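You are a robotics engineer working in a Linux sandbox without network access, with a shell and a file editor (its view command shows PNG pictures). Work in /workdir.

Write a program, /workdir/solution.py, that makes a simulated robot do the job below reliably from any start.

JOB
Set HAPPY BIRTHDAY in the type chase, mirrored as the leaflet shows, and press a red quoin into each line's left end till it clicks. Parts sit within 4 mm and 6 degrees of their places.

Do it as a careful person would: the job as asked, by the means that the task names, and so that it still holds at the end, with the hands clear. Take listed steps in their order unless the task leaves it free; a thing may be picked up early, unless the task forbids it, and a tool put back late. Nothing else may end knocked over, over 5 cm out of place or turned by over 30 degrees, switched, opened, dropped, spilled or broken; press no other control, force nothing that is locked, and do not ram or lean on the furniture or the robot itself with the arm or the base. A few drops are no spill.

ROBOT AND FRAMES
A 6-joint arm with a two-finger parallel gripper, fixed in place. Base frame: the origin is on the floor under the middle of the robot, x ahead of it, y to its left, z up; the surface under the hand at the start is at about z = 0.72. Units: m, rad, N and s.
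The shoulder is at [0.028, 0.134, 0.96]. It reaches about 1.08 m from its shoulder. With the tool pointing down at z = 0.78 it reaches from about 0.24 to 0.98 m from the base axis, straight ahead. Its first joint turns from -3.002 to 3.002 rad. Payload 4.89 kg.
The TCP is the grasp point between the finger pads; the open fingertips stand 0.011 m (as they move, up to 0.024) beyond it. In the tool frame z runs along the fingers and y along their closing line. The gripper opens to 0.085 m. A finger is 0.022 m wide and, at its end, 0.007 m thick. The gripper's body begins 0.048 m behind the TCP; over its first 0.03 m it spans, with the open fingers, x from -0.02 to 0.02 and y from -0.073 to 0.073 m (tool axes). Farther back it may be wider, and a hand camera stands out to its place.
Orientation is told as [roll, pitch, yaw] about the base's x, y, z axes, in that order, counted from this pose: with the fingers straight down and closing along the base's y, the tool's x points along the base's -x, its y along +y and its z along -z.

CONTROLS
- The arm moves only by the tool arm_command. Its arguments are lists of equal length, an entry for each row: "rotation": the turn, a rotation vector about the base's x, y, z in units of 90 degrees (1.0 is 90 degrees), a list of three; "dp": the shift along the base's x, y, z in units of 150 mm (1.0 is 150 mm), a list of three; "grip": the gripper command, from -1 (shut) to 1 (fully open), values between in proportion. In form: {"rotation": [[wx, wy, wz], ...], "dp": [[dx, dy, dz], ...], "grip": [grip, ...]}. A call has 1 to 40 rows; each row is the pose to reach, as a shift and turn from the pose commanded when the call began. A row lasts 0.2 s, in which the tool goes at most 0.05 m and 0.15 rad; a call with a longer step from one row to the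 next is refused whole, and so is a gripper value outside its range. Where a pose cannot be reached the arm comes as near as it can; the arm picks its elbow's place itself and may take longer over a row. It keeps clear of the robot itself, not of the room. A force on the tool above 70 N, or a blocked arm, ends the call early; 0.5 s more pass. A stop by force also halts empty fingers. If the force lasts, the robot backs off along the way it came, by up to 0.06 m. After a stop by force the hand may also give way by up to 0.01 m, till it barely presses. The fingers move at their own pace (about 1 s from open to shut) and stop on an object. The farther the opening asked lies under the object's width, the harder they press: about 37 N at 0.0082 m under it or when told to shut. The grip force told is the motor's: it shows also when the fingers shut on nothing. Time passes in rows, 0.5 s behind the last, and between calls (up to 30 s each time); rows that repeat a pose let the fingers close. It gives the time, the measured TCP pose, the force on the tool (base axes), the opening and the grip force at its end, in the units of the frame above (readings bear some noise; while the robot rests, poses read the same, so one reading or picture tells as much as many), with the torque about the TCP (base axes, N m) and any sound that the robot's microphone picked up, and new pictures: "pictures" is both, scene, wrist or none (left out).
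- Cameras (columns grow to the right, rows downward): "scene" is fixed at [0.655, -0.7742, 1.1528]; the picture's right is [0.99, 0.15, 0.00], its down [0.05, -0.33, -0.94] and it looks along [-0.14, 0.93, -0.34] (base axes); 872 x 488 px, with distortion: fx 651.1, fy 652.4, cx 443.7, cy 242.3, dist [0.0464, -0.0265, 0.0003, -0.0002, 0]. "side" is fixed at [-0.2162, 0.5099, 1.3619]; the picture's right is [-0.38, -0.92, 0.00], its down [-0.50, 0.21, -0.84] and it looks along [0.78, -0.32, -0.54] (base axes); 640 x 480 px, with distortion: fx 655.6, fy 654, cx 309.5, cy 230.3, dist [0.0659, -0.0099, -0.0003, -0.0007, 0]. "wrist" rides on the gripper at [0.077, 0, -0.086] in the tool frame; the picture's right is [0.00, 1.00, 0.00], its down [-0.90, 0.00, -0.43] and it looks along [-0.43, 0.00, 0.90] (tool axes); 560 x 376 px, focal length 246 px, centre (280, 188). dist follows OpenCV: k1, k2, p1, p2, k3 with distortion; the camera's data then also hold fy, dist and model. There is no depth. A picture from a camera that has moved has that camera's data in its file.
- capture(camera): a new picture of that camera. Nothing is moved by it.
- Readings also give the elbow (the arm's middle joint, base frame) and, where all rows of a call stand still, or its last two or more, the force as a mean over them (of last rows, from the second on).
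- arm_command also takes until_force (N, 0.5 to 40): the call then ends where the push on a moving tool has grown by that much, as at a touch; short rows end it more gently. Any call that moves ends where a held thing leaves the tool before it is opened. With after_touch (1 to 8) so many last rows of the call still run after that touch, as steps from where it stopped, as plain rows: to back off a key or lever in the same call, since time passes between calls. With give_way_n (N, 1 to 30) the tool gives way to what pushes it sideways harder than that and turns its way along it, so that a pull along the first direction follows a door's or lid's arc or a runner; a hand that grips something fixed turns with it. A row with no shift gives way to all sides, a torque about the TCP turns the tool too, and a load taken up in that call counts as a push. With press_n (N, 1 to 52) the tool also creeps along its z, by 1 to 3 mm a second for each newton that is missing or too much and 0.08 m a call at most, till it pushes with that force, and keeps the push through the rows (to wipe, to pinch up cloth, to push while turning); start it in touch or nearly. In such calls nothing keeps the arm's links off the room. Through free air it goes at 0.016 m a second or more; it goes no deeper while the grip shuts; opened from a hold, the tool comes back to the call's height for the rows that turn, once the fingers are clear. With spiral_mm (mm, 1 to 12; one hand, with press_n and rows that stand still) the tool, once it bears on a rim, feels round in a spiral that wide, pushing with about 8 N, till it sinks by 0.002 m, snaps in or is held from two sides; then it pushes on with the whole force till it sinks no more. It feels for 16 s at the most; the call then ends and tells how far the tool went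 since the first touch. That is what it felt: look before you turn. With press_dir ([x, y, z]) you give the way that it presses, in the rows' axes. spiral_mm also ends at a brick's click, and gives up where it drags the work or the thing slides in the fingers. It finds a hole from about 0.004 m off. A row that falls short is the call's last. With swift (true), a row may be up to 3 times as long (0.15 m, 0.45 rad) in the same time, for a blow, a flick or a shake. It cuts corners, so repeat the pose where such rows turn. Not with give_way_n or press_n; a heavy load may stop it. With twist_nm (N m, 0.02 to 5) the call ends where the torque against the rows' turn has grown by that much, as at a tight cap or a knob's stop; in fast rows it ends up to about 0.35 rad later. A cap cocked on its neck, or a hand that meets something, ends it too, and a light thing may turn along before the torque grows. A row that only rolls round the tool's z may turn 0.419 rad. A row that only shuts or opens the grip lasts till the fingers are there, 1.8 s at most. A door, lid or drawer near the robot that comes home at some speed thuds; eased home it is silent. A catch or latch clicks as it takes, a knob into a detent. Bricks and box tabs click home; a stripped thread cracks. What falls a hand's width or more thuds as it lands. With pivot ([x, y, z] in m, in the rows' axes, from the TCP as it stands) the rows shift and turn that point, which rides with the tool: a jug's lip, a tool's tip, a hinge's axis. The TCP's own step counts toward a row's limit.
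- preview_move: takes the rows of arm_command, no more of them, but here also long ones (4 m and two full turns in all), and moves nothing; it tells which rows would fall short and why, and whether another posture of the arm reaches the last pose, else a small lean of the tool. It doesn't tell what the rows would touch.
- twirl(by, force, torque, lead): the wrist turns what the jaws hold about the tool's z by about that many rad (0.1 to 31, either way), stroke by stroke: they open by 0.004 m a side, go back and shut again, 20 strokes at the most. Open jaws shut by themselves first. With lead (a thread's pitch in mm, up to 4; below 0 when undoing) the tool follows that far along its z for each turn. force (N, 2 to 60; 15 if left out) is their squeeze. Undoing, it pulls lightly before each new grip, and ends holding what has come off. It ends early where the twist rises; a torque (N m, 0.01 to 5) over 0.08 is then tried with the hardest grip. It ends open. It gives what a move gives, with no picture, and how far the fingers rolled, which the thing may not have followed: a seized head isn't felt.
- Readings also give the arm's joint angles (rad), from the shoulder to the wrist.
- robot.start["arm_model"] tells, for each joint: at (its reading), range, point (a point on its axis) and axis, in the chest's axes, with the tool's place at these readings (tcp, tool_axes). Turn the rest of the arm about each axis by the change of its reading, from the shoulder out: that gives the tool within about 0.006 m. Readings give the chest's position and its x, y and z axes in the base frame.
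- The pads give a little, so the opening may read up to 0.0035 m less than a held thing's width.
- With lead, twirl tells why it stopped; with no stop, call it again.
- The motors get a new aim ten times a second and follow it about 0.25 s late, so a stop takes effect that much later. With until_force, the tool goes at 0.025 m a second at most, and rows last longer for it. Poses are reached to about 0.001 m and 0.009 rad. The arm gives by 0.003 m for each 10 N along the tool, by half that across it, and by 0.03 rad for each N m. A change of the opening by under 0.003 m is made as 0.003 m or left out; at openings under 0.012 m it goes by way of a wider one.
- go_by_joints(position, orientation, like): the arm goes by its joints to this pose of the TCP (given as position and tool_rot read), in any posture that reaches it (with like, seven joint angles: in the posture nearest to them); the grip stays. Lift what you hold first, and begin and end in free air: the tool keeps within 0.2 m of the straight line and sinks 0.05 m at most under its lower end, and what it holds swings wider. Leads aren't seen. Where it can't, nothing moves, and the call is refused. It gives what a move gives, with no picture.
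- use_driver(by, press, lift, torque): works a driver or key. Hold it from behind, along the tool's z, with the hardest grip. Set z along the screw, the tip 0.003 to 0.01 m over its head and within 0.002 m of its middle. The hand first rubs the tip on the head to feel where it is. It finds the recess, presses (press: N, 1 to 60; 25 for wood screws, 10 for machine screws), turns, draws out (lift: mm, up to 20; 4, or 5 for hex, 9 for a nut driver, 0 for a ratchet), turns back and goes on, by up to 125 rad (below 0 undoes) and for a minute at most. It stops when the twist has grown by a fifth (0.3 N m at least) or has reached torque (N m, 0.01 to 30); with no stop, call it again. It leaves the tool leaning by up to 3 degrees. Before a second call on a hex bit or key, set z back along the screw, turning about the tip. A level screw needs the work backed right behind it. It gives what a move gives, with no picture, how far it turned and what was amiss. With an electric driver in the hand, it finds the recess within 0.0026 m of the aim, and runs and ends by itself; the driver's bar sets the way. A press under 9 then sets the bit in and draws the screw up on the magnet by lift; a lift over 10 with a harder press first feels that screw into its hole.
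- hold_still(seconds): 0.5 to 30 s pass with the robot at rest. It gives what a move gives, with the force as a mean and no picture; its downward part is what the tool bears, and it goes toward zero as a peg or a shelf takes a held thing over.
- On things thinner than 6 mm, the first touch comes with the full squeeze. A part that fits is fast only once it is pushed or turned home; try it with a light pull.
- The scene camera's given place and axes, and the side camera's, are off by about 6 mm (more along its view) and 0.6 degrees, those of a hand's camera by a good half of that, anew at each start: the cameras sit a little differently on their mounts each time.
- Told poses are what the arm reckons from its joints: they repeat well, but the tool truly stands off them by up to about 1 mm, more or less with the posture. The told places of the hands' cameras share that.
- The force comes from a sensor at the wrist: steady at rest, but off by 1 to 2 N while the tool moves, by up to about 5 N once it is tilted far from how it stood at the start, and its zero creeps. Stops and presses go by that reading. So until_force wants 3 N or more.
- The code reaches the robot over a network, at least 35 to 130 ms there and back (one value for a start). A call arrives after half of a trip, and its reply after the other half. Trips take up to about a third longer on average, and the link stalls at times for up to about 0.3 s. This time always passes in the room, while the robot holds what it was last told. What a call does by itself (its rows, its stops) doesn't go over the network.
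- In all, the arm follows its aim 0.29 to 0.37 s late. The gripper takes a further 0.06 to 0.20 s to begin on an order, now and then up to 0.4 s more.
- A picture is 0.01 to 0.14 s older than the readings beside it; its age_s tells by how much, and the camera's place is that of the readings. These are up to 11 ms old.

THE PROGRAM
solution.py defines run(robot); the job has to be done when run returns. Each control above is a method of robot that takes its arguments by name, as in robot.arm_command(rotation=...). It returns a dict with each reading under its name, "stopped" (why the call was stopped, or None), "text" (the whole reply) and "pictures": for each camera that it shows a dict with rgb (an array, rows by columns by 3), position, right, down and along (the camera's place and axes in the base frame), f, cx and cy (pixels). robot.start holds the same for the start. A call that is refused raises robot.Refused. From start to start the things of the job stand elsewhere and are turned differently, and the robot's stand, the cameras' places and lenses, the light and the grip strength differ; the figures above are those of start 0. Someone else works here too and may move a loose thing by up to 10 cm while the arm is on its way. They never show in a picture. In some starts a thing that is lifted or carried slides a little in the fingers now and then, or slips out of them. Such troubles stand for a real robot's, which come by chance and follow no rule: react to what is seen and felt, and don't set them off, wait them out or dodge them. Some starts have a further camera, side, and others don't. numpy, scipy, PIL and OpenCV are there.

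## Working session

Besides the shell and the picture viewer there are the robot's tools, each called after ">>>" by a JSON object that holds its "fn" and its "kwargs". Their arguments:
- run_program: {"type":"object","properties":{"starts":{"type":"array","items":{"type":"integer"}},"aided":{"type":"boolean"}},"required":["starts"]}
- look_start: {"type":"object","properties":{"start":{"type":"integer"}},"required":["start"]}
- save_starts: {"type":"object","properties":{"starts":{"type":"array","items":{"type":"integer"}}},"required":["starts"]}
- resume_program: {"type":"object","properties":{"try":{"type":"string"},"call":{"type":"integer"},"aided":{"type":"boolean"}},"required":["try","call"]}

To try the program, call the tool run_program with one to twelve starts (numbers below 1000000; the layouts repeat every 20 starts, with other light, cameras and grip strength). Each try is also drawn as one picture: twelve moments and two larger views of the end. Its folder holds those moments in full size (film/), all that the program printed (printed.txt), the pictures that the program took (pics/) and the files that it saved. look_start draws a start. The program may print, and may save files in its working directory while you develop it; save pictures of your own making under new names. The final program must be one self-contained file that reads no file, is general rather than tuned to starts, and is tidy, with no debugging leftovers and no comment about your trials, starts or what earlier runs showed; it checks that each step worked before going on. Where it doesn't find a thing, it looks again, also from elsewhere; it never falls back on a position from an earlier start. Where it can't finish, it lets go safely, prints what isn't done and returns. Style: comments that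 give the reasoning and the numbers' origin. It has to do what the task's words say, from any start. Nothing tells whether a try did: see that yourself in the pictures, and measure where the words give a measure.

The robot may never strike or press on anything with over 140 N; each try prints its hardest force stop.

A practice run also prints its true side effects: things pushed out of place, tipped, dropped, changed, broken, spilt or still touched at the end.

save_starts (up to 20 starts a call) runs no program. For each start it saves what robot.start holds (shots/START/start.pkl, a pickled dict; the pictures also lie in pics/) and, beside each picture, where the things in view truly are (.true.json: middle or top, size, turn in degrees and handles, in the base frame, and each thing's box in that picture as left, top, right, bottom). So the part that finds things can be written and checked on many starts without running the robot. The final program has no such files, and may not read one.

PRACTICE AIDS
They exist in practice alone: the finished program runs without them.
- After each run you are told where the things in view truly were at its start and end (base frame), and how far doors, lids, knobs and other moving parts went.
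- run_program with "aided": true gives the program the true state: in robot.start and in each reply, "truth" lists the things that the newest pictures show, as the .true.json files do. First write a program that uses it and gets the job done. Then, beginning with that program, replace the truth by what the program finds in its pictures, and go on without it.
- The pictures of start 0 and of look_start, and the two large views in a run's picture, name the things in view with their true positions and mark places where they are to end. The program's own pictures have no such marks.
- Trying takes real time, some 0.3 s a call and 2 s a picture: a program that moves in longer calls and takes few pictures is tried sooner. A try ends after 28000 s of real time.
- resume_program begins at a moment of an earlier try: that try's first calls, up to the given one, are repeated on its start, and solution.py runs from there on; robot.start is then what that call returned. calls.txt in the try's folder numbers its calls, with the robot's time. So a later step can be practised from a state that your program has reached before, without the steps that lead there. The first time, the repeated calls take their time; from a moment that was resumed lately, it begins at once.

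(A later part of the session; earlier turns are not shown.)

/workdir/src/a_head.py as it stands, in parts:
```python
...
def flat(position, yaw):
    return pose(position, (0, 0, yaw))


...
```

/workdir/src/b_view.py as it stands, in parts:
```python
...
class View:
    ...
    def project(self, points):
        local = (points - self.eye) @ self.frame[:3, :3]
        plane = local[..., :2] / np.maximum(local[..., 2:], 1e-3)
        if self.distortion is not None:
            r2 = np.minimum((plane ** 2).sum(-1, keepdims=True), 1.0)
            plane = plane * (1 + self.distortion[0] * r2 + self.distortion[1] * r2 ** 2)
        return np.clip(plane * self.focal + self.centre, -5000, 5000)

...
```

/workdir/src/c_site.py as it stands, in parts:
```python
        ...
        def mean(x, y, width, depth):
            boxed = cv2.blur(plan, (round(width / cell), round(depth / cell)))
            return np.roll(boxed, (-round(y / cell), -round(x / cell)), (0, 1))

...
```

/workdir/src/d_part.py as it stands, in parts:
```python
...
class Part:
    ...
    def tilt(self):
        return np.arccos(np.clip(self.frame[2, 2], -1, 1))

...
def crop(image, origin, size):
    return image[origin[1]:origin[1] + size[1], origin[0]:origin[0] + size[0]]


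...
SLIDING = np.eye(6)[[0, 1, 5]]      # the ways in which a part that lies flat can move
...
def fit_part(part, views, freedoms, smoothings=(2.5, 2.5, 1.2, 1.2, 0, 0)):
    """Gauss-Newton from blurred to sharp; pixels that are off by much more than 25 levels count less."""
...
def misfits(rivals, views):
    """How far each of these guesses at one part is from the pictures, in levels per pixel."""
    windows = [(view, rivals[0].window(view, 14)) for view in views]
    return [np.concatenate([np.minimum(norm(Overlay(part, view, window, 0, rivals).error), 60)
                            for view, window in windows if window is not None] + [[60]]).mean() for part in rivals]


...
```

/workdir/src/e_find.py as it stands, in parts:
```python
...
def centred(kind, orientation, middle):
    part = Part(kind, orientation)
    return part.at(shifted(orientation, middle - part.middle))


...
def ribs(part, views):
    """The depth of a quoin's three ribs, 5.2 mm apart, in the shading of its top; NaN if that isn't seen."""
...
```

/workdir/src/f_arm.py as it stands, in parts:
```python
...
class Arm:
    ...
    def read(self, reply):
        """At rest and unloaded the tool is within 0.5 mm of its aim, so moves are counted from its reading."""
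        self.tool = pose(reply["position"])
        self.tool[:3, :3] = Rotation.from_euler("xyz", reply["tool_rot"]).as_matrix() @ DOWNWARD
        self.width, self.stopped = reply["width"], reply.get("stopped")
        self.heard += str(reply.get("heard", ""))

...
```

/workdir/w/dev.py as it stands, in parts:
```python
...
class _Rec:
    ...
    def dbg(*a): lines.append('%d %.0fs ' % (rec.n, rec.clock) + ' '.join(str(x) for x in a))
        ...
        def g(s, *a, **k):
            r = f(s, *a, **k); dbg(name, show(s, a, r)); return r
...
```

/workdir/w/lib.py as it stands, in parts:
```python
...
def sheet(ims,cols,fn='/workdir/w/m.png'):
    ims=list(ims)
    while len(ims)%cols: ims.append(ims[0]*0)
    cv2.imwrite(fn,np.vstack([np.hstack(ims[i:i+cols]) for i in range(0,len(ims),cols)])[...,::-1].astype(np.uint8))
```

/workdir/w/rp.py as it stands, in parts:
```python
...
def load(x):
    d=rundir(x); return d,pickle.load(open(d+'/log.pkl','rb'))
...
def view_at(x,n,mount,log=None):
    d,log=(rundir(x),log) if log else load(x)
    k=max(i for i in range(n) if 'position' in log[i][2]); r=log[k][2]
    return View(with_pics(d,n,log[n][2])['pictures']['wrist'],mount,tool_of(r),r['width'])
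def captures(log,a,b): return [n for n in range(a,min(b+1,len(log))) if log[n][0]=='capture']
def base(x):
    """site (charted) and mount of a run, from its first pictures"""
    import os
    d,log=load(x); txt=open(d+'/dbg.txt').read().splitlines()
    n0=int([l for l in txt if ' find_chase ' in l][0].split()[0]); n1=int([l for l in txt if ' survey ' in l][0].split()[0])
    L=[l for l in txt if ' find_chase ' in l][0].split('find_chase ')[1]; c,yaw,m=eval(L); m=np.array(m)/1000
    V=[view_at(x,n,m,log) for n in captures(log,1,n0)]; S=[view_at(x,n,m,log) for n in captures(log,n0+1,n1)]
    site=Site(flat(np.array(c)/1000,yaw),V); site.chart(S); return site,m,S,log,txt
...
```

>>> {"fn": "run_program", "kwargs": {"starts": [247,251,220,224,226,230,232,233,234,236]}}

```text
start 247: the program ran to its end; ended at 1062 s after 928 calls; force stops 0; side effects: type quoin1 is still touched; picture: runs/012_start247/film.png
truly, at the start (base frame, m): spacing block middle [0.283, 0.571, 0.738], turned -171.0 degrees; letter h block middle [0.733, 0.58, 0.741], turned 0.0 degrees; letter a block middle [0.291, 0.445, 0.741], turned 80.0 degrees; letter p block middle [0.799, 0.58, 0.741], turned 0.0 degrees; letter p block middle [0.236, 0.727, 0.738], turned 48.0 degrees; letter y block middle [0.67, 0.552, 0.741], turned -100.0 degrees; spacing block middle [0.516, 0.719, 0.738], turned -106.0 degrees; letter b block middle [0.719, 0.442, 0.741], turned 101.0 degrees; letter i block middle [0.151, 0.51, 0.741], turned 167.0 degrees; letter r block middle [0.815, 0.43, 0.738], turned 22.0 degrees; letter t block middle [0.097, 0.676, 0.734], turned -6.0 degrees; letter h block middle [0.631, 0.451, 0.741], turned 179.0 degrees; letter d block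 middle [0.141, 0.603, 0.741], turned 154.0 degrees; letter a block middle [0.733, 0.665, 0.741], turned 0.0 degrees; letter y block middle [0.205, 0.382, 0.732], turned -82.0 degrees; spring quoin middle [0.644, 0.693, 0.739], turned 178.0 degrees
truly, at the end (base frame, m): spacing block middle [0.411, 0.592, 0.743], turned 180.0 degrees; letter h block middle [0.492, 0.531, 0.746], turned 0.0 degrees; letter a block middle [0.518, 0.592, 0.746], turned 0.0 degrees; letter p block middle [0.467, 0.592, 0.746], turned 0.0 degrees; letter p block middle [0.491, 0.592, 0.746], turned 0.0 degrees; letter y block middle [0.441, 0.592, 0.746], turned 0.0 degrees; spacing block middle [0.578, 0.592, 0.743], turned 180.0 degrees; letter b block middle [0.582, 0.53, 0.746], turned 0.0 degrees; letter i block middle [0.563, 0.53, 0.746], turned 180.0 degrees; letter r block middle [0.543, 0.53, 0.746], turned 0.0 degrees; letter t block middle [0.518, 0.531, 0.746], turned 0.0 degrees; letter h block middle [0.547, 0.592, 0.746], turned 180.0 degrees; letter d block middle [0.465, 0.53, 0.746], turned 0.0 degrees; letter a block middle [0.436, 0.53, 0.746], turned 0.0 degrees; letter y block middle [0.408, 0.531, 0.746], turned -1.0 degrees; spring quoin middle [0.382, 0.592, 0.745], turned 178.0 degrees
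163 202s PRINT P: moving it to get a grip for setting
335 403s PRINT T: moving it to get a grip for setting
355 425s PRINT Y: moving it to get a grip for setting
452 540s PRINT A: moving it to get a grip for setting
551 657s PRINT quoin: moving it to get a grip for setting
572 687s PRINT quoin: moving it to get a grip for setting
617 749s PRINT quoin: the quoin didn't click
644 768s PRINT quoin: moving it to get a grip for setting
644 768s PRINT quoin: the fingers have no room round the part
674 796s PRINT quoin: the part has slid in the fingers
711 841s PRINT quoin: the quoin didn't click
741 866s PRINT quoin: the part has slid in the fingers
779 913s PRINT quoin: the quoin didn't click
809 940s PRINT quoin: the part has slid in the fingers
848 980s PRINT quoin: the part doesn't go into the channel
889 1031s PRINT quoin: the quoin didn't click
928 1062s PRINT quoin: the part has slid in the fingers
928 1062s PRINT Not done: quoin didn't succeed. Still to be set: quoin.
elf.move(shifted(self.tool, shift), step, until_force=force)
               ~~~~~~~~~^^^^^^^^^^^^^^^^^^^^^^^^^^^^^^^^^^^^^^^^^^^^^^^^^^^^
  File "solution.py", line 956, in move
    self.read(self.robot.arm_command(**self.rows(batch, start), **options))
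              ~~~~~~~~~~~~~~~~~~~~~~^^^^^^^^^^^^^^^^^^^^^^^^^^^^^^^^^^^^^^
  File "solution.py", line 1579, in f
    if time.time() - s.t0 > 2400 or s.clock > 1500 or s.troubles > 16: raise RuntimeError('dev budget')
                                                                       ^^^^^^^^^^^^^^^^^^^^^^^^^^^^^^^^
RuntimeError: dev budget

start 251: the program ran to its end; ended at 771 s after 628 calls; force stops 0; side effects: none; picture: runs/012_start251/film.png
truly, at the start (base frame, m): spacing block middle [0.392, 0.482, 0.738], turned 146.0 degrees; letter h block middle [0.787, 0.033, 0.741], turned -45.0 degrees; letter a block middle [0.389, 0.185, 0.732], turned -45.0 degrees; letter p block middle [0.834, -0.013, 0.741], turned -45.0 degrees; letter p block middle [0.543, 0.514, 0.732], turned 102.0 degrees; letter y block middle [0.763, 0.114, 0.741], turned 89.0 degrees; spacing block middle [0.725, 0.238, 0.738], turned -130.0 degrees; letter b block middle [0.713, 0.004, 0.741], turned -132.0 degrees; letter i block middle [0.301, 0.407, 0.741], turned 19.0 degrees; letter r block middle [0.563, -0.068, 0.732], turned -175.0 degrees; letter t block middle [0.515, 0.346, 0.741], turned -118.0 degrees; letter h block middle [0.645, -0.076, 0.732], turned 52.0 degrees; letter d block middle [0.336, 0.444, 0.741], turned -69.0 degrees; letter a block middle [0.847, 0.094, 0.741], turned -45.0 degrees; letter y block middle [0.378, 0.344, 0.741], turned -101.0 degrees; spring quoin middle [0.774, 0.182, 0.739], turned -157.0 degrees
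truly, at the end (base frame, m): spacing block middle [0.566, 0.269, 0.743], turned 135.0 degrees; letter h block middle [0.662, 0.173, 0.746], turned -45.0 degrees; letter a block middle [0.642, 0.193, 0.746], turned -45.0 degrees; letter p block middle [0.623, 0.212, 0.746], turned -45.0 degrees; letter p block middle [0.606, 0.23, 0.746], turned -45.0 degrees; letter y block middle [0.587, 0.248, 0.746], turned -45.0 degrees; spacing block middle [0.684, 0.151, 0.743], turned -45.0 degrees; letter b block middle [0.644, 0.105, 0.746], turned -45.0 degrees; letter i block middle [0.63, 0.118, 0.746], turned -45.0 degrees; letter r block middle [0.616, 0.133, 0.746], turned -45.0 degrees; letter t block middle [0.598, 0.15, 0.746], turned -45.0 degrees; letter h block middle [0.58, 0.168, 0.746], turned 135.0 degrees; letter d block middle [0.561, 0.188, 0.746], turned -45.0 degrees; letter a block middle [0.54, 0.208, 0.746], turned -45.0 degrees; letter y block middle [0.52, 0.228, 0.746], turned -45.0 degrees; spring quoin middle [0.546, 0.29, 0.745], turned 135.0 degrees
68 97s PRINT spacer: the fingers shut to 24 mm instead of 36
193 249s PRINT P: moving it to get a grip for setting
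332 418s PRINT I: moving it to get a grip for setting
543 672s PRINT quoin: the part slipped out of the fingers
627 768s PRINT HAPPY BIRTHDAY is set and both quoins have clicked.

start 220: the program ran to its end; ended at 1004 s after 880 calls; force stops 0; side effects: none; picture: runs/012_start220/film.png
truly, at the start (base frame, m): spacing block middle [0.388, 0.391, 0.738], turned -23.0 degrees; letter h block middle [0.752, -0.002, 0.741], turned -45.0 degrees; letter a block middle [0.412, 0.291, 0.741], turned 130.0 degrees; letter p block middle [0.798, -0.049, 0.741], turned -45.0 degrees; letter p block middle [0.5, 0.457, 0.739], turned -57.0 degrees; letter y block middle [0.705, 0.045, 0.741], turned -45.0 degrees; spacing block middle [0.597, 0.337, 0.738], turned -52.0 degrees; letter b block middle [0.579, -0.169, 0.732], turned 27.0 degrees; letter i block middle [0.28, 0.29, 0.741], turned -25.0 degrees; letter r block middle [0.534, -0.075, 0.732], turned -169.0 degrees; letter t block middle [0.436, 0.506, 0.741], turned -18.0 degrees; letter h block middle [0.681, -0.095, 0.741], turned 140.0 degrees; letter d block middle [0.337, 0.426, 0.741], turned -9.0 degrees; letter a block middle [0.812, 0.058, 0.741], turned -45.0 degrees; letter y block middle [0.349, 0.339, 0.741], turned 106.0 degrees; spring quoin middle [0.803, 0.127, 0.739], turned -24.0 degrees
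truly, at the end (base frame, m): spacing block middle [0.65, 0.116, 0.743], turned -45.0 degrees; letter h block middle [0.628, 0.138, 0.746], turned -45.0 degrees; letter a block middle [0.608, 0.158, 0.746], turned -45.0 degrees; letter p block middle [0.571, 0.194, 0.746], turned -45.0 degrees; letter p block middle [0.589, 0.177, 0.746], turned -45.0 degrees; letter y block middle [0.553, 0.213, 0.746], turned -45.0 degrees; spacing block middle [0.532, 0.234, 0.743], turned -45.0 degrees; letter b block middle [0.608, 0.069, 0.746], turned -45.0 degrees; letter i block middle [0.595, 0.084, 0.746], turned -45.0 degrees; letter r block middle [0.582, 0.098, 0.746], turned -45.0 degrees; letter t block middle [0.564, 0.115, 0.746], turned -45.0 degrees; letter h block middle [0.545, 0.133, 0.746], turned 135.0 degrees; letter d block middle [0.526, 0.153, 0.746], turned -45.0 degrees; letter a block middle [0.506, 0.173, 0.746], turned -45.0 degrees; letter y block middle [0.486, 0.193, 0.746], turned -45.0 degrees; spring quoin middle [0.438, 0.305, 0.739], turned -45.0 degrees
230 275s PRINT spacer: moving it to get a grip for setting
415 497s PRINT D: the fingers shut to 24 mm instead of 36
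531 610s PRINT quoin: moving it to get a grip for setting
552 640s PRINT quoin: moving it to get a grip for setting
603 709s PRINT quoin: the quoin didn't click
635 731s PRINT quoin: moving it to get a grip for setting
635 731s PRINT quoin: the fingers have no room round the part
684 793s PRINT quoin: the quoin didn't click
715 824s PRINT quoin: the part has slid in the fingers
754 866s PRINT quoin: the part doesn't go into the channel
793 908s PRINT quoin: the part doesn't go into the channel
832 950s PRINT quoin: the part doesn't go into the channel
871 993s PRINT quoin: the part doesn't go into the channel
ws, (-0.22, 0.22))
  File "solution.py", line 1224, in look_at
    views.append(self.arm.look())
                 ~~~~~~~~~~~~~^^
  File "solution.py", line 983, in look
    return View(self.robot.capture(camera="wrist")["pictures"]["wrist"], self.mount, self.tool, self.width)
                ~~~~~~~~~~~~~~~~~~^^^^^^^^^^^^^^^^
  File "solution.py", line 1579, in f
    if time.time() - s.t0 > 2400 or s.clock > 1500 or s.troubles > 16: raise RuntimeError('dev budget')
                                                                       ^^^^^^^^^^^^^^^^^^^^^^^^^^^^^^^^
RuntimeError: dev budget

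start 224: the program ran to its end; ended at 726 s after 585 calls; force stops 0; side effects: none; picture: runs/012_start224/film.png
truly, at the start (base frame, m): spacing block middle [0.181, 0.63, 0.738], turned 0.0 degrees; letter h block middle [0.683, 0.63, 0.741], turned 0.0 degrees; letter a block middle [0.428, 0.409, 0.732], turned 88.0 degrees; letter p block middle [0.749, 0.63, 0.741], turned 0.0 degrees; letter p block middle [0.2, 0.769, 0.741], turned 54.0 degrees; letter y block middle [0.617, 0.63, 0.741], turned 0.0 degrees; spacing block middle [0.231, 0.689, 0.738], turned 13.0 degrees; letter b block middle [0.77, 0.494, 0.741], turned 0.0 degrees; letter i block middle [0.192, 0.571, 0.741], turned 145.0 degrees; letter r block middle [0.644, 0.541, 0.741], turned -114.0 degrees; letter t block middle [0.127, 0.769, 0.741], turned -147.0 degrees; letter h block middle [0.636, 0.469, 0.732], turned -7.0 degrees; letter d block middle [0.081, 0.618, 0.741], turned -77.0 degrees; letter a block middle [0.683, 0.715, 0.741], turned 0.0 degrees; letter y block middle [0.198, 0.383, 0.732], turned 111.0 degrees; spring quoin middle [0.61, 0.695, 0.739], turned -42.0 degrees
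truly, at the end (base frame, m): spacing block middle [0.36, 0.641, 0.743], turned 0.0 degrees; letter h block middle [0.441, 0.579, 0.746], turned 0.0 degrees; letter a block middle [0.468, 0.641, 0.746], turned 0.0 degrees; letter p block middle [0.416, 0.641, 0.746], turned 0.0 degrees; letter p block middle [0.441, 0.641, 0.746], turned 0.0 degrees; letter y block middle [0.39, 0.641, 0.746], turned 0.0 degrees; spacing block middle [0.527, 0.641, 0.743], turned 0.0 degrees; letter b block middle [0.531, 0.58, 0.746], turned 0.0 degrees; letter i block middle [0.512, 0.579, 0.746], turned 180.0 degrees; letter r block middle [0.492, 0.579, 0.746], turned 0.0 degrees; letter t block middle [0.467, 0.58, 0.746], turned 0.0 degrees; letter h block middle [0.496, 0.641, 0.746], turned 0.0 degrees; letter d block middle [0.414, 0.58, 0.746], turned 0.0 degrees; letter a block middle [0.385, 0.58, 0.746], turned 0.0 degrees; letter y block middle [0.357, 0.58, 0.746], turned 0.0 degrees; spring quoin middle [0.331, 0.641, 0.745], turned 0.0 degrees
163 207s PRINT P: moving it to get a grip for setting
271 356s PRINT B: the part has slid in the fingers
440 555s PRINT A: moving it to get a grip for setting
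584 722s PRINT HAPPY BIRTHDAY is set and both quoins have clicked.

start 226: the program ran to its end; ended at 827 s after 558 calls; force stops 0; side effects: none; picture: runs/012_start226/film.png
truly, at the start (base frame, m): spacing block middle [0.181, 0.63, 0.738], turned 0.0 degrees; letter h block middle [0.683, 0.63, 0.741], turned 0.0 degrees; letter a block middle [0.262, 0.564, 0.741], turned -121.0 degrees; letter p block middle [0.749, 0.63, 0.741], turned 0.0 degrees; letter p block middle [0.114, 0.594, 0.741], turned 20.0 degrees; letter y block middle [0.617, 0.601, 0.741], turned -21.0 degrees; spacing block middle [0.304, 0.715, 0.738], turned 108.0 degrees; letter b block middle [0.651, 0.378, 0.732], turned -81.0 degrees; letter i block middle [0.164, 0.358, 0.732], turned -54.0 degrees; letter r block middle [0.75, 0.477, 0.737], turned 130.0 degrees; letter t block middle [0.247, 0.63, 0.741], turned 0.0 degrees; letter h block middle [0.587, 0.515, 0.741], turned -89.0 degrees; letter d block middle [0.21, 0.763, 0.741], turned -159.0 degrees; letter a block middle [0.683, 0.715, 0.741], turned 0.0 degrees; letter y block middle [0.12, 0.513, 0.741], turned -43.0 degrees; spring quoin middle [0.539, 0.71, 0.739], turned -162.0 degrees
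truly, at the end (base frame, m): spacing block middle [0.36, 0.641, 0.743], turned 0.0 degrees; letter h block middle [0.442, 0.58, 0.746], turned 0.0 degrees; letter a block middle [0.468, 0.641, 0.746], turned 0.0 degrees; letter p block middle [0.416, 0.641, 0.746], turned 0.0 degrees; letter p block middle [0.441, 0.641, 0.746], turned 0.0 degrees; letter y block middle [0.39, 0.641, 0.746], turned 0.0 degrees; spacing block middle [0.527, 0.641, 0.743], turned 180.0 degrees; letter b block middle [0.531, 0.579, 0.746], turned 0.0 degrees; letter i block middle [0.512, 0.58, 0.746], turned 0.0 degrees; letter r block middle [0.492, 0.58, 0.746], turned 0.0 degrees; letter t block middle [0.467, 0.58, 0.746], turned 0.0 degrees; letter h block middle [0.496, 0.641, 0.746], turned 0.0 degrees; letter d block middle [0.414, 0.58, 0.746], turned 0.0 degrees; letter a block middle [0.385, 0.58, 0.746], turned 0.0 degrees; letter y block middle [0.357, 0.579, 0.746], turned 0.0 degrees; spring quoin middle [0.332, 0.641, 0.745], turned 180.0 degrees
163 240s PRINT P: moving it to get a grip for setting
415 595s PRINT A: moving it to get a grip for setting
557 823s PRINT HAPPY BIRTHDAY is set and both quoins have clicked.

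start 230: the program ran to its end; ended at 923 s after 721 calls; force stops 0; side effects: none; picture: runs/012_start230/film.png
truly, at the start (base frame, m): spacing block middle [0.167, 0.672, 0.738], turned -50.0 degrees; letter h block middle [0.583, 0.68, 0.741], turned 0.0 degrees; letter a block middle [0.281, 0.505, 0.732], turned 82.0 degrees; letter p block middle [0.649, 0.68, 0.741], turned 0.0 degrees; letter p block middle [-0.022, 0.758, 0.741], turned -24.0 degrees; letter y block middle [0.517, 0.68, 0.741], turned 0.0 degrees; spacing block middle [0.334, 0.814, 0.738], turned -61.0 degrees; letter b block middle [0.663, 0.587, 0.741], turned 80.0 degrees; letter i block middle [0.042, 0.562, 0.741], turned 155.0 degrees; letter r block middle [0.49, 0.526, 0.737], turned -126.0 degrees; letter t block middle [0.055, 0.826, 0.739], turned 50.0 degrees; letter h block middle [0.613, 0.613, 0.741], turned 168.0 degrees; letter d block middle [0.035, 0.763, 0.741], turned 21.0 degrees; letter a block middle [0.583, 0.765, 0.741], turned 0.0 degrees; letter y block middle [-0.024, 0.56, 0.741], turned 163.0 degrees; spring quoin middle [0.524, 0.798, 0.739], turned -177.0 degrees
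truly, at the end (base frame, m): spacing block middle [0.26, 0.691, 0.743], turned 0.0 degrees; letter h block middle [0.396, 0.691, 0.746], turned 0.0 degrees; letter a block middle [0.368, 0.691, 0.746], turned 0.0 degrees; letter p block middle [0.34, 0.691, 0.746], turned 0.0 degrees; letter p block middle [0.316, 0.691, 0.746], turned 0.0 degrees; letter y block middle [0.29, 0.691, 0.746], turned 0.0 degrees; spacing block middle [0.427, 0.691, 0.743], turned 0.0 degrees; letter b block middle [0.431, 0.629, 0.746], turned 0.0 degrees; letter i block middle [0.412, 0.629, 0.746], turned 180.0 degrees; letter r block middle [0.392, 0.63, 0.746], turned 0.0 degrees; letter t block middle [0.367, 0.63, 0.746], turned 0.0 degrees; letter h block middle [0.341, 0.63, 0.746], turned 180.0 degrees; letter d block middle [0.314, 0.63, 0.746], turned 0.0 degrees; letter a block middle [0.285, 0.629, 0.746], turned 0.0 degrees; letter y block middle [0.257, 0.629, 0.746], turned 0.0 degrees; spring quoin middle [0.231, 0.63, 0.745], turned 180.0 degrees
75 105s PRINT spacer: the part slipped out of the fingers
281 382s PRINT B: the part slipped out of the fingers
300 429s PRINT A: moving it to get a grip for setting
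320 452s PRINT D: moving it to get a grip for setting
417 576s PRINT T: moving it to get a grip for setting
516 689s PRINT A: moving it to get a grip for setting
604 788s PRINT quoin: the part has slid in the fingers
647 839s PRINT quoin: moving it to get a grip for setting
657 853s PRINT quoin: the part slipped out of the fingers
720 919s PRINT HAPPY BIRTHDAY is set and both quoins have clicked.

start 232: the program ran to its end; ended at 631 s after 553 calls; force stops 0; side effects: none; picture: runs/012_start232/film.png
truly, at the start (base frame, m): spacing block middle [0.164, 0.56, 0.738], turned 167.0 degrees; letter h block middle [0.683, 0.53, 0.741], turned 0.0 degrees; letter a block middle [0.385, 0.404, 0.741], turned -176.0 degrees; letter p block middle [0.749, 0.53, 0.741], turned 0.0 degrees; letter p block middle [0.104, 0.664, 0.741], turned 47.0 degrees; letter y block middle [0.624, 0.506, 0.741], turned 96.0 degrees; spacing block middle [0.571, 0.635, 0.738], turned 21.0 degrees; letter b block middle [0.64, 0.433, 0.741], turned 150.0 degrees; letter i block middle [0.079, 0.327, 0.732], turned 108.0 degrees; letter r block middle [0.721, 0.376, 0.737], turned 10.0 degrees; letter t block middle [0.268, 0.548, 0.741], turned -34.0 degrees; letter h block middle [0.589, 0.346, 0.732], turned 137.0 degrees; letter d block middle [0.121, 0.498, 0.741], turned 174.0 degrees; letter a block middle [0.683, 0.615, 0.741], turned 0.0 degrees; letter y block middle [0.094, 0.43, 0.741], turned 147.0 degrees; spring quoin middle [0.617, 0.615, 0.739], turned 0.0 degrees
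truly, at the end (base frame, m): spacing block middle [0.36, 0.541, 0.743], turned 179.0 degrees; letter h block middle [0.442, 0.479, 0.746], turned 0.0 degrees; letter a block middle [0.468, 0.541, 0.746], turned 0.0 degrees; letter p block middle [0.441, 0.541, 0.746], turned 0.0 degrees; letter p block middle [0.416, 0.541, 0.746], turned 0.0 degrees; letter y block middle [0.39, 0.541, 0.746], turned 0.0 degrees; spacing block middle [0.527, 0.541, 0.743], turned 0.0 degrees; letter b block middle [0.531, 0.48, 0.746], turned 0.0 degrees; letter i block middle [0.512, 0.479, 0.746], turned 0.0 degrees; letter r block middle [0.492, 0.479, 0.746], turned 0.0 degrees; letter t block middle [0.467, 0.479, 0.746], turned 0.0 degrees; letter h block middle [0.496, 0.541, 0.746], turned 180.0 degrees; letter d block middle [0.414, 0.479, 0.746], turned 0.0 degrees; letter a block middle [0.385, 0.479, 0.746], turned 0.0 degrees; letter y block middle [0.357, 0.479, 0.746], turned 0.0 degrees; spring quoin middle [0.332, 0.541, 0.745], turned 0.0 degrees
253 287s PRINT B: not where it was; looking round
552 628s PRINT HAPPY BIRTHDAY is set and both quoins have clicked.

start 233: the program ran to its end; ended at 744 s after 583 calls; force stops 0; side effects: none; picture: runs/012_start233/film.png
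truly, at the start (base frame, m): spacing block middle [0.032, 0.803, 0.738], turned -23.0 degrees; letter h block middle [0.583, 0.68, 0.741], turned 0.0 degrees; letter a block middle [0.33, 0.522, 0.732], turned 81.0 degrees; letter p block middle [0.649, 0.68, 0.741], turned 0.0 degrees; letter p block middle [-0.023, 0.832, 0.737], turned -9.0 degrees; letter y block middle [0.517, 0.68, 0.741], turned 0.0 degrees; spacing block middle [0.189, 0.801, 0.738], turned 139.0 degrees; letter b block middle [0.567, 0.493, 0.732], turned -34.0 degrees; letter i block middle [0.08, 0.563, 0.741], turned 86.0 degrees; letter r block middle [0.494, 0.452, 0.732], turned -35.0 degrees; letter t block middle [0.139, 0.703, 0.741], turned -54.0 degrees; letter h block middle [0.619, 0.555, 0.741], turned 30.0 degrees; letter d block middle [-0.008, 0.707, 0.741], turned -105.0 degrees; letter a block middle [0.583, 0.765, 0.741], turned 0.0 degrees; letter y block middle [0.034, 0.478, 0.732], turned -36.0 degrees; spring quoin middle [0.432, 0.76, 0.739], turned 165.0 degrees
truly, at the end (base frame, m): spacing block middle [0.26, 0.691, 0.743], turned 0.0 degrees; letter h block middle [0.396, 0.691, 0.746], turned 0.0 degrees; letter a block middle [0.368, 0.691, 0.746], turned 0.0 degrees; letter p block middle [0.341, 0.69, 0.746], turned 0.0 degrees; letter p block middle [0.316, 0.69, 0.746], turned 0.0 degrees; letter y block middle [0.29, 0.691, 0.746], turned 0.0 degrees; spacing block middle [0.427, 0.69, 0.743], turned 180.0 degrees; letter b block middle [0.431, 0.629, 0.746], turned 0.0 degrees; letter i block middle [0.412, 0.629, 0.746], turned 0.0 degrees; letter r block middle [0.392, 0.629, 0.746], turned 0.0 degrees; letter t block middle [0.367, 0.629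, 0.746], turned 0.0 degrees; letter h block middle [0.341, 0.629, 0.746], turned 0.0 degrees; letter d block middle [0.314, 0.629, 0.746], turned 0.0 degrees; letter a block middle [0.285, 0.629, 0.746], turned 0.0 degrees; letter y block middle [0.257, 0.629, 0.746], turned 0.0 degrees; spring quoin middle [0.231, 0.691, 0.745], turned 180.0 degrees
162 216s PRINT P: moving it to get a grip for setting
407 525s PRINT A: moving it to get a grip for setting
522 668s PRINT quoin: the part has slid in the fingers
582 740s PRINT HAPPY BIRTHDAY is set and both quoins have clicked.

start 234: the program ran to its end; ended at 578 s after 514 calls; force stops 0; side effects: none; picture: runs/012_start234/film.png
truly, at the start (base frame, m): spacing block middle [0.077, 0.564, 0.738], turned 146.0 degrees; letter h block middle [0.583, 0.53, 0.741], turned 0.0 degrees; letter a block middle [0.352, 0.325, 0.732], turned -76.0 degrees; letter p block middle [0.649, 0.53, 0.741], turned 0.0 degrees; letter p block middle [0.01, 0.578, 0.741], turned -110.0 degrees; letter y block middle [0.517, 0.53, 0.741], turned 0.0 degrees; spacing block middle [0.141, 0.583, 0.738], turned 167.0 degrees; letter b block middle [0.512, 0.421, 0.741], turned -79.0 degrees; letter i block middle [0.087, 0.244, 0.732], turned 31.0 degrees; letter r block middle [0.624, 0.381, 0.738], turned -56.0 degrees; letter t block middle [0.147, 0.53, 0.741], turned 0.0 degrees; letter h block middle [0.518, 0.244, 0.732], turned 27.0 degrees; letter d block middle [-0.014, 0.521, 0.741], turned -4.0 degrees; letter a block middle [0.583, 0.615, 0.741], turned 0.0 degrees; letter y block middle [0.077, 0.4, 0.741], turned -103.0 degrees; spring quoin middle [0.478, 0.637, 0.739], turned -76.0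 degrees
truly, at the end (base frame, m): spacing block middle [0.26, 0.541, 0.743], turned 180.0 degrees; letter h block middle [0.396, 0.54, 0.746], turned 0.0 degrees; letter a block middle [0.367, 0.541, 0.746], turned 0.0 degrees; letter p block middle [0.34, 0.541, 0.746], turned 0.0 degrees; letter p block middle [0.316, 0.541, 0.746], turned 0.0 degrees; letter y block middle [0.29, 0.541, 0.746], turned 0.0 degrees; spacing block middle [0.427, 0.541, 0.743], turned 180.0 degrees; letter b block middle [0.431, 0.48, 0.746], turned 0.0 degrees; letter i block middle [0.087, 0.244, 0.732], turned 31.0 degrees; letter r block middle [0.624, 0.38, 0.738], turned -57.0 degrees; letter t block middle [0.147, 0.53, 0.741], turned 0.0 degrees; letter h block middle [0.518, 0.244, 0.732], turned 27.0 degrees; letter d block middle [-0.014, 0.521, 0.741], turned -4.0 degrees; letter a block middle [0.583, 0.615, 0.741], turned 0.0 degrees; letter y block middle [0.077, 0.4, 0.741], turned -103.0 degrees; spring quoin middle [0.478, 0.637, 0.739], turned -76.0 degrees
257 307s PRINT spacer: the part has slid in the fingers
513 544s PRINT Not done: a part wasn't found. Still to be set: I, R, T, H, D, A, Y, quoin, quoin.

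start 236: the program ran to its end; ended at 1024 s after 913 calls; force stops 0; side effects: none; picture: runs/012_start236/film.png
truly, at the start (base frame, m): spacing block middle [0.454, 0.497, 0.738], turned 37.0 degrees; letter h block middle [0.787, -0.037, 0.741], turned -45.0 degrees; letter a block middle [0.361, 0.169, 0.737], turned 152.0 degrees; letter p block middle [0.834, -0.084, 0.741], turned -45.0 degrees; letter p block middle [0.47, 0.325, 0.741], turned -150.0 degrees; letter y block middle [0.722, 0.013, 0.741], turned 23.0 degrees; spacing block middle [0.709, 0.165, 0.738], turned -124.0 degrees; letter b block middle [0.652, -0.135, 0.733], turned 137.0 degrees; letter i block middle [0.266, 0.206, 0.732], turned -157.0 degrees; letter r block middle [0.759, -0.104, 0.741], turned 64.0 degrees; letter t block middle [0.479, 0.271, 0.741], turned -45.0 degrees; letter h block middle [0.641, -0.071, 0.741], turned -141.0 degrees; letter d block middle [0.385, 0.364, 0.741], turned -45.0 degrees; letter a block middle [0.847, 0.023, 0.741], turned -45.0 degrees; letter y block middle [0.331, 0.304, 0.741], turned 102.0 degrees; spring quoin middle [0.8, 0.069, 0.739], turned -45.0 degrees
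truly, at the end (base frame, m): spacing block middle [0.566, 0.198, 0.743], turned -45.0 degrees; letter h block middle [0.58, 0.098, 0.746], turned -45.0 degrees; letter a block middle [0.642, 0.123, 0.746], turned -45.0 degrees; letter p block middle [0.605, 0.159, 0.746], turned -45.0 degrees; letter p block middle [0.623, 0.142, 0.746], turned -45.0 degrees; letter y block middle [0.587, 0.177, 0.746], turned -45.0 degrees; spacing block middle [0.684, 0.081, 0.743], turned -45.0 degrees; letter b block middle [0.643, 0.034, 0.746], turned -45.0 degrees; letter i block middle [0.63, 0.048, 0.746], turned 135.0 degrees; letter r block middle [0.616, 0.062, 0.746], turned -45.0 degrees; letter t block middle [0.598, 0.079, 0.746], turned -45.0 degrees; letter h block middle [0.663, 0.102, 0.746], turned -45.0 degrees; letter d block middle [0.56, 0.117, 0.746], turned -45.0 degrees; letter a block middle [0.54, 0.137, 0.746], turned -45.0 degrees; letter y block middle [0.52, 0.157, 0.746], turned -45.0 degrees; spring quoin middle [0.546, 0.219, 0.745], turned -46.0 degrees
121 150s PRINT A: moving it to get a grip for setting
159 162s PRINT A: the fingers shut to 18 mm instead of 30
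187 181s PRINT A: moving it to get a grip for setting
365 374s PRINT A: moving it to get a grip for setting
375 390s PRINT B: the part slipped out of the fingers
403 429s PRINT Y: moving it to get a grip for setting
431 452s PRINT B: moving it to get a grip for setting
462 491s PRINT B: the part slipped out of the fingers
481 517s PRINT R: moving it to get a grip for setting
738 831s PRINT quoin: moving it to get a grip for setting
759 862s PRINT quoin: moving it to get a grip for setting
798 910s PRINT quoin: the part doesn't lie in its place
818 929s PRINT quoin: moving it to get a grip for setting
850 961s PRINT quoin: the part has slid in the fingers
855 965s PRINT quoin: the part slipped out of the fingers
910 1020s PRINT quoin: the part doesn't lie in its place
ws, (-0.22, 0.22))
  File "solution.py", line 1224, in look_at
    views.append(self.arm.look())
                 ~~~~~~~~~~~~~^^
  File "solution.py", line 983, in look
    return View(self.robot.capture(camera="wrist")["pictures"]["wrist"], self.mount, self.tool, self.width)
                ~~~~~~~~~~~~~~~~~~^^^^^^^^^^^^^^^^
  File "solution.py", line 1579, in f
    if time.time() - s.t0 > 2400 or s.clock > 1500 or s.troubles > 16: raise RuntimeError('dev budget')
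                                                                       ^^^^^^^^^^^^^^^^^^^^^^^^^^^^^^^^
RuntimeError: dev budget
```

```bash
cd /workdir/runs; grep -h -E "quoin" 012_start247/dbg.txt | grep -v -E "survey" | cut -c1-130 | head -22; echo; grep -h -E "quoin" 012_start220/dbg.txt | grep -v -E "survey" | cut -c1-130 | head -16; echo;  grep -h -E "quoin" 012_start236/dbg.txt | grep -v -E "survey" | cut -c1-130 | head -24
```

```text
522 623s look_again ('quoin[643, 695, 739] yaw-1 tilt0', 'quoin[644, 693, 739] yaw-2 tilt0*')
529 632s pick (True, 'quoin[644, 693, 739] yaw-2 tilt0', [-2.5, 0.0, 35.1], 36.0)
541 645s leave ('quoin', [0.9, -0.0], np.float64(-0.5))
545 653s set_quoin ('snap', -89.8)
551 657s look_again ('quoin[199, 622, 739] yaw158 tilt0*', 'quoin[199, 622, 739] yaw158 tilt90*')
551 657s PRINT quoin: moving it to get a grip for setting
559 671s pick (True, 'quoin[199, 622, 739] yaw158 tilt90*', [-15.9, 0.0, 28.0], 36.0)
566 682s put_down quoin[293, 596, 739] yaw-156 tilt0
572 687s look_again ('quoin[293, 596, 739] yaw-156 tilt0', 'quoin[293, 597, 739] yaw-156 tilt90*')
572 687s PRINT quoin: moving it to get a grip for setting
580 701s pick (True, 'quoin[293, 597, 739] yaw-156 tilt90*', [-18.0, 0.0, 25.9], 36.0)
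587 712s put_down quoin[293, 512, 739] yaw-155 tilt0
593 716s look_again ('quoin[293, 512, 739] yaw-155 tilt0', 'quoin[293, 514, 739] yaw-155 tilt0*')
600 724s pick (True, 'quoin[293, 514, 739] yaw25 tilt0', [-2.5, 0.0, 35.1], 36.0)
612 737s leave ('quoin', [-0.7, 0.7], np.float64(0.4))
617 749s PRINT quoin: the quoin didn't click
644 768s look_again ('quoin[382, 531, 744] yaw-1 tilt0', 'quoin[380, 530, 741] yaw-153 tilt97*')
644 768s PRINT quoin: moving it to get a grip for setting
644 768s PRINT quoin: the fingers have no room round the part
663 785s look_again ('quoin[382, 530, 744] yaw179 tilt0', 'quoin[382, 531, 744] yaw-180 tilt0*')
670 794s pick (True, 'quoin[382, 531, 744] yaw0 tilt0', [-2.5, 0.0, 35.1], 36.0)
674 796s PRINT quoin: the part has slid in the fingers

531 610s look_again ('quoin[436, 357, 739] yaw21 tilt0*', 'quoin[436, 357, 739] yaw21 tilt90*')
531 610s PRINT quoin: moving it to get a grip for setting
539 624s pick (True, 'quoin[436, 357, 739] yaw21 tilt90*', [-17.1, 0.0, 27.1], 35.9)
546 635s put_down quoin[407, 276, 739] yaw20 tilt0
552 640s look_again ('quoin[407, 276, 739] yaw20 tilt0', 'quoin[406, 276, 739] yaw20 tilt90*')
552 640s PRINT quoin: moving it to get a grip for setting
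559 650s pick (True, 'quoin[406, 276, 739] yaw20 tilt90*', [-15.9, 0.0, 28.0], 35.9)
566 661s put_down quoin[467, 335, 739] yaw20 tilt0
572 665s look_again ('quoin[467, 335, 739] yaw20 tilt0', 'quoin[467, 335, 739] yaw20 tilt0*')
579 674s pick (True, 'quoin[467, 335, 739] yaw20 tilt0', [-2.5, 0.0, 35.1], 35.9)
598 698s leave ('quoin', [-0.2, -0.0], np.float64(0.2))
603 709s PRINT quoin: the quoin didn't click
635 731s look_again ('quoin[511, 254, 744] yaw-45 tilt0', 'quoin[510, 255, 741] yaw166 tilt96*')
635 731s PRINT quoin: moving it to get a grip for setting
635 731s PRINT quoin: the fingers have no room round the part
654 748s look_again ('quoin[510, 255, 744] yaw-46 tilt0', 'quoin[511, 254, 744] yaw-45 tilt0*')

708 795s look_again ('quoin[799, 70, 738] yaw135 tilt0*', 'quoin[800, 69, 738] yaw135 tilt0*')
715 804s pick (True, 'quoin[800, 69, 738] yaw-45 tilt0', [-2.5, 0.0, 35.1], 36.0)
728 819s leave ('quoin', [1.4, 0.1], np.float64(-0.1))
732 827s set_quoin ('snap', -87.7)
738 831s look_again ('quoin[503, 365, 738] yaw104 tilt0*', 'quoin[504, 365, 738] yaw105 tilt90*')
738 831s PRINT quoin: moving it to get a grip for setting
746 846s pick (True, 'quoin[504, 365, 738] yaw105 tilt90*', [-15.9, 0.0, 28.0], 36.0)
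753 858s put_down quoin[486, 285, 738] yaw151 tilt0
759 862s look_again ('quoin[486, 285, 738] yaw151 tilt0', 'quoin[487, 285, 738] yaw151 tilt90*')
759 862s PRINT quoin: moving it to get a grip for setting
766 872s pick (True, 'quoin[487, 285, 738] yaw151 tilt90*', [-15.9, 0.0, 28.0], 36.0)
773 883s put_down quoin[427, 226, 738] yaw106 tilt0
779 888s look_again ('quoin[427, 226, 738] yaw106 tilt0', 'quoin[426, 228, 738] yaw106 tilt0*')
786 896s pick (True, 'quoin[426, 228, 738] yaw-74 tilt0', [-2.5, 0.0, 35.1], 36.0)
798 910s PRINT quoin: the part doesn't lie in its place
818 929s look_again ('quoin[502, 175, 743] yaw-44 tilt0', 'quoin[501, 176, 743] yaw-44 tilt90*')
818 929s PRINT quoin: moving it to get a grip for setting
825 937s pick (True, 'quoin[501, 176, 743] yaw-44 tilt90*', [-26.1, 0.0, 10.0], 36.0)
832 946s put_down quoin[442, 241, 738] yaw-44 tilt90
838 949s look_again ('quoin[442, 241, 738] yaw-44 tilt90', 'quoin[443, 240, 738] yaw135 tilt0*')
845 958s pick (True, 'quoin[443, 240, 738] yaw-45 tilt0', [-2.5, 0.0, 35.1], 36.0)
850 961s PRINT quoin: the part has slid in the fingers
855 965s PRINT quoin: the part slipped out of the fingers
887 993s look_again ('quoin[441, 241, 738] yaw134 tilt0', 'quoin[441, 241, 738] yaw135 tilt0*')
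```

```bash
cd /workdir/w && cat > qq.py <<'E'
from rp import *
import re,os,warnings; warnings.simplefilter('ignore')
ims=[]; DS=[]
for d in sorted(glob.glob('/workdir/runs/01[012]_*')):
    x=os.path.basename(d); d,log=load(x); txt=open(d+'/dbg.txt').read().splitlines()
    c,yaw,m=eval([l for l in txt if ' find_chase ' in l][0].split('find_chase ')[1]); m=np.array(m)/1000
    o=[]
    for l in [l for l in txt if re.search(r"look_again \('quoin.*'quoin",l)][:5]:
        n=int(l.split()[0]); g=re.search(r", 'quoin(\[.*\]) yaw(-?\d+) tilt(\d+)",l); mid=np.array(eval(g[1]))/1000
        if mid[2]>0.7415: continue
        V=[view_at(x,k,m,log) for k in captures(log,n-5,n)]
        C=[fit_part(centred('quoin',flat((0,0,0),a),mid),V,SLIDING,(2.5,1.2,1.2)) for a in ([np.radians(int(g[2]))] if g[3]=='0' else np.arange(6)*np.pi/6)]
        p=fit_part(C[np.argmin(misfits(C,V))],V,SLIDING)
        o.append('%d:%s:%s'%(n,g[3],[round(float(ribs(p,[v]))*1000,1) for v in V])); DS.append((x,n,p.frame,m))
        if x[-3:] in('247','220','236') and len(o)<=4:
            for v in V[:2]:
                oo=np.clip((v.project(p.middle)-35).astype(int),0,v.size-70); im=crop(v.rgb,oo,(70,70)); im=(im-im[30:40,30:40].mean((0,1)))*3+128
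                im=cv2.resize(im,None,fx=2.5,fy=2.5,interpolation=cv2.INTER_CUBIC).clip(0,255).astype(np.uint8); cv2.putText(im,'%s %d'%(x[-3:],n),(2,14),0,0.5,(255,0,0)); ims.append(im)
    print(x,' '.join(o))
pickle.dump(DS,open('quoins.pkl','wb')); sheet(ims,6)
E
python qq.py
```

```text
010_start222 478:0:[13.4, 11.6] 577:0:[7.1, 18.2]
010_start223 509:0:[24.7, 0.5] 538:0:[15.3, 6.5]
010_start225 736:0:[28.0, 6.9] 765:0:[29.3, 10.6]
010_start228 489:0:[7.8, 10.1] 514:0:[6.9, 9.2] 550:0:[11.1, 1.0] 578:0:[12.5, 21.7]
011_start221 646:0:[23.5, 10.9] 706:0:[19.9, 10.8] 735:0:[20.7, 7.3]
011_start227 
011_start229 660:0:[7.1, 15.0] 685:0:[7.6, 11.2] 715:0:[12.4, 9.9]
011_start231 
011_start235 643:0:[9.1, 19.2] 678:0:[15.7, 10.2] 741:0:[20.5, 11.9]
012_start220 531:90:[2.0, 4.0] 552:90:[1.0, 2.5] 572:0:[29.1, 13.6] 635:96:[0.9, 2.3]
012_start224 518:0:[7.9, 0.9] 548:0:[15.0, 20.4]
012_start226 493:0:[16.8, 11.4] 522:0:[15.2, 24.3]
012_start230 592:0:[5.7, 6.8] 617:0:[7.2, 6.3] 647:0:[8.7, 13.0] 684:0:[20.0, 9.5]
012_start232 481:0:[11.1, 20.3] 516:0:[20.6, 19.4]
012_start233 481:0:[24.6, 13.6] 510:0:[6.9, 10.8] 535:0:[6.4, 4.4]
012_start234 
012_start236 708:0:[6.0, 8.3] 738:90:[1.8, 4.4] 759:90:[2.6, 1.0] 779:0:[26.1, 13.1]
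012_start247 522:0:[6.8, 15.3] 551:90:[4.4, 4.0] 572:90:[2.3, 1.2] 593:0:[14.1, 6.3] 644:97:[5.3, 5.4]
012_start251 533:0:[15.5, 23.5] 562:0:[9.2, 14.3] 591:0:[7.4, 8.2]
```

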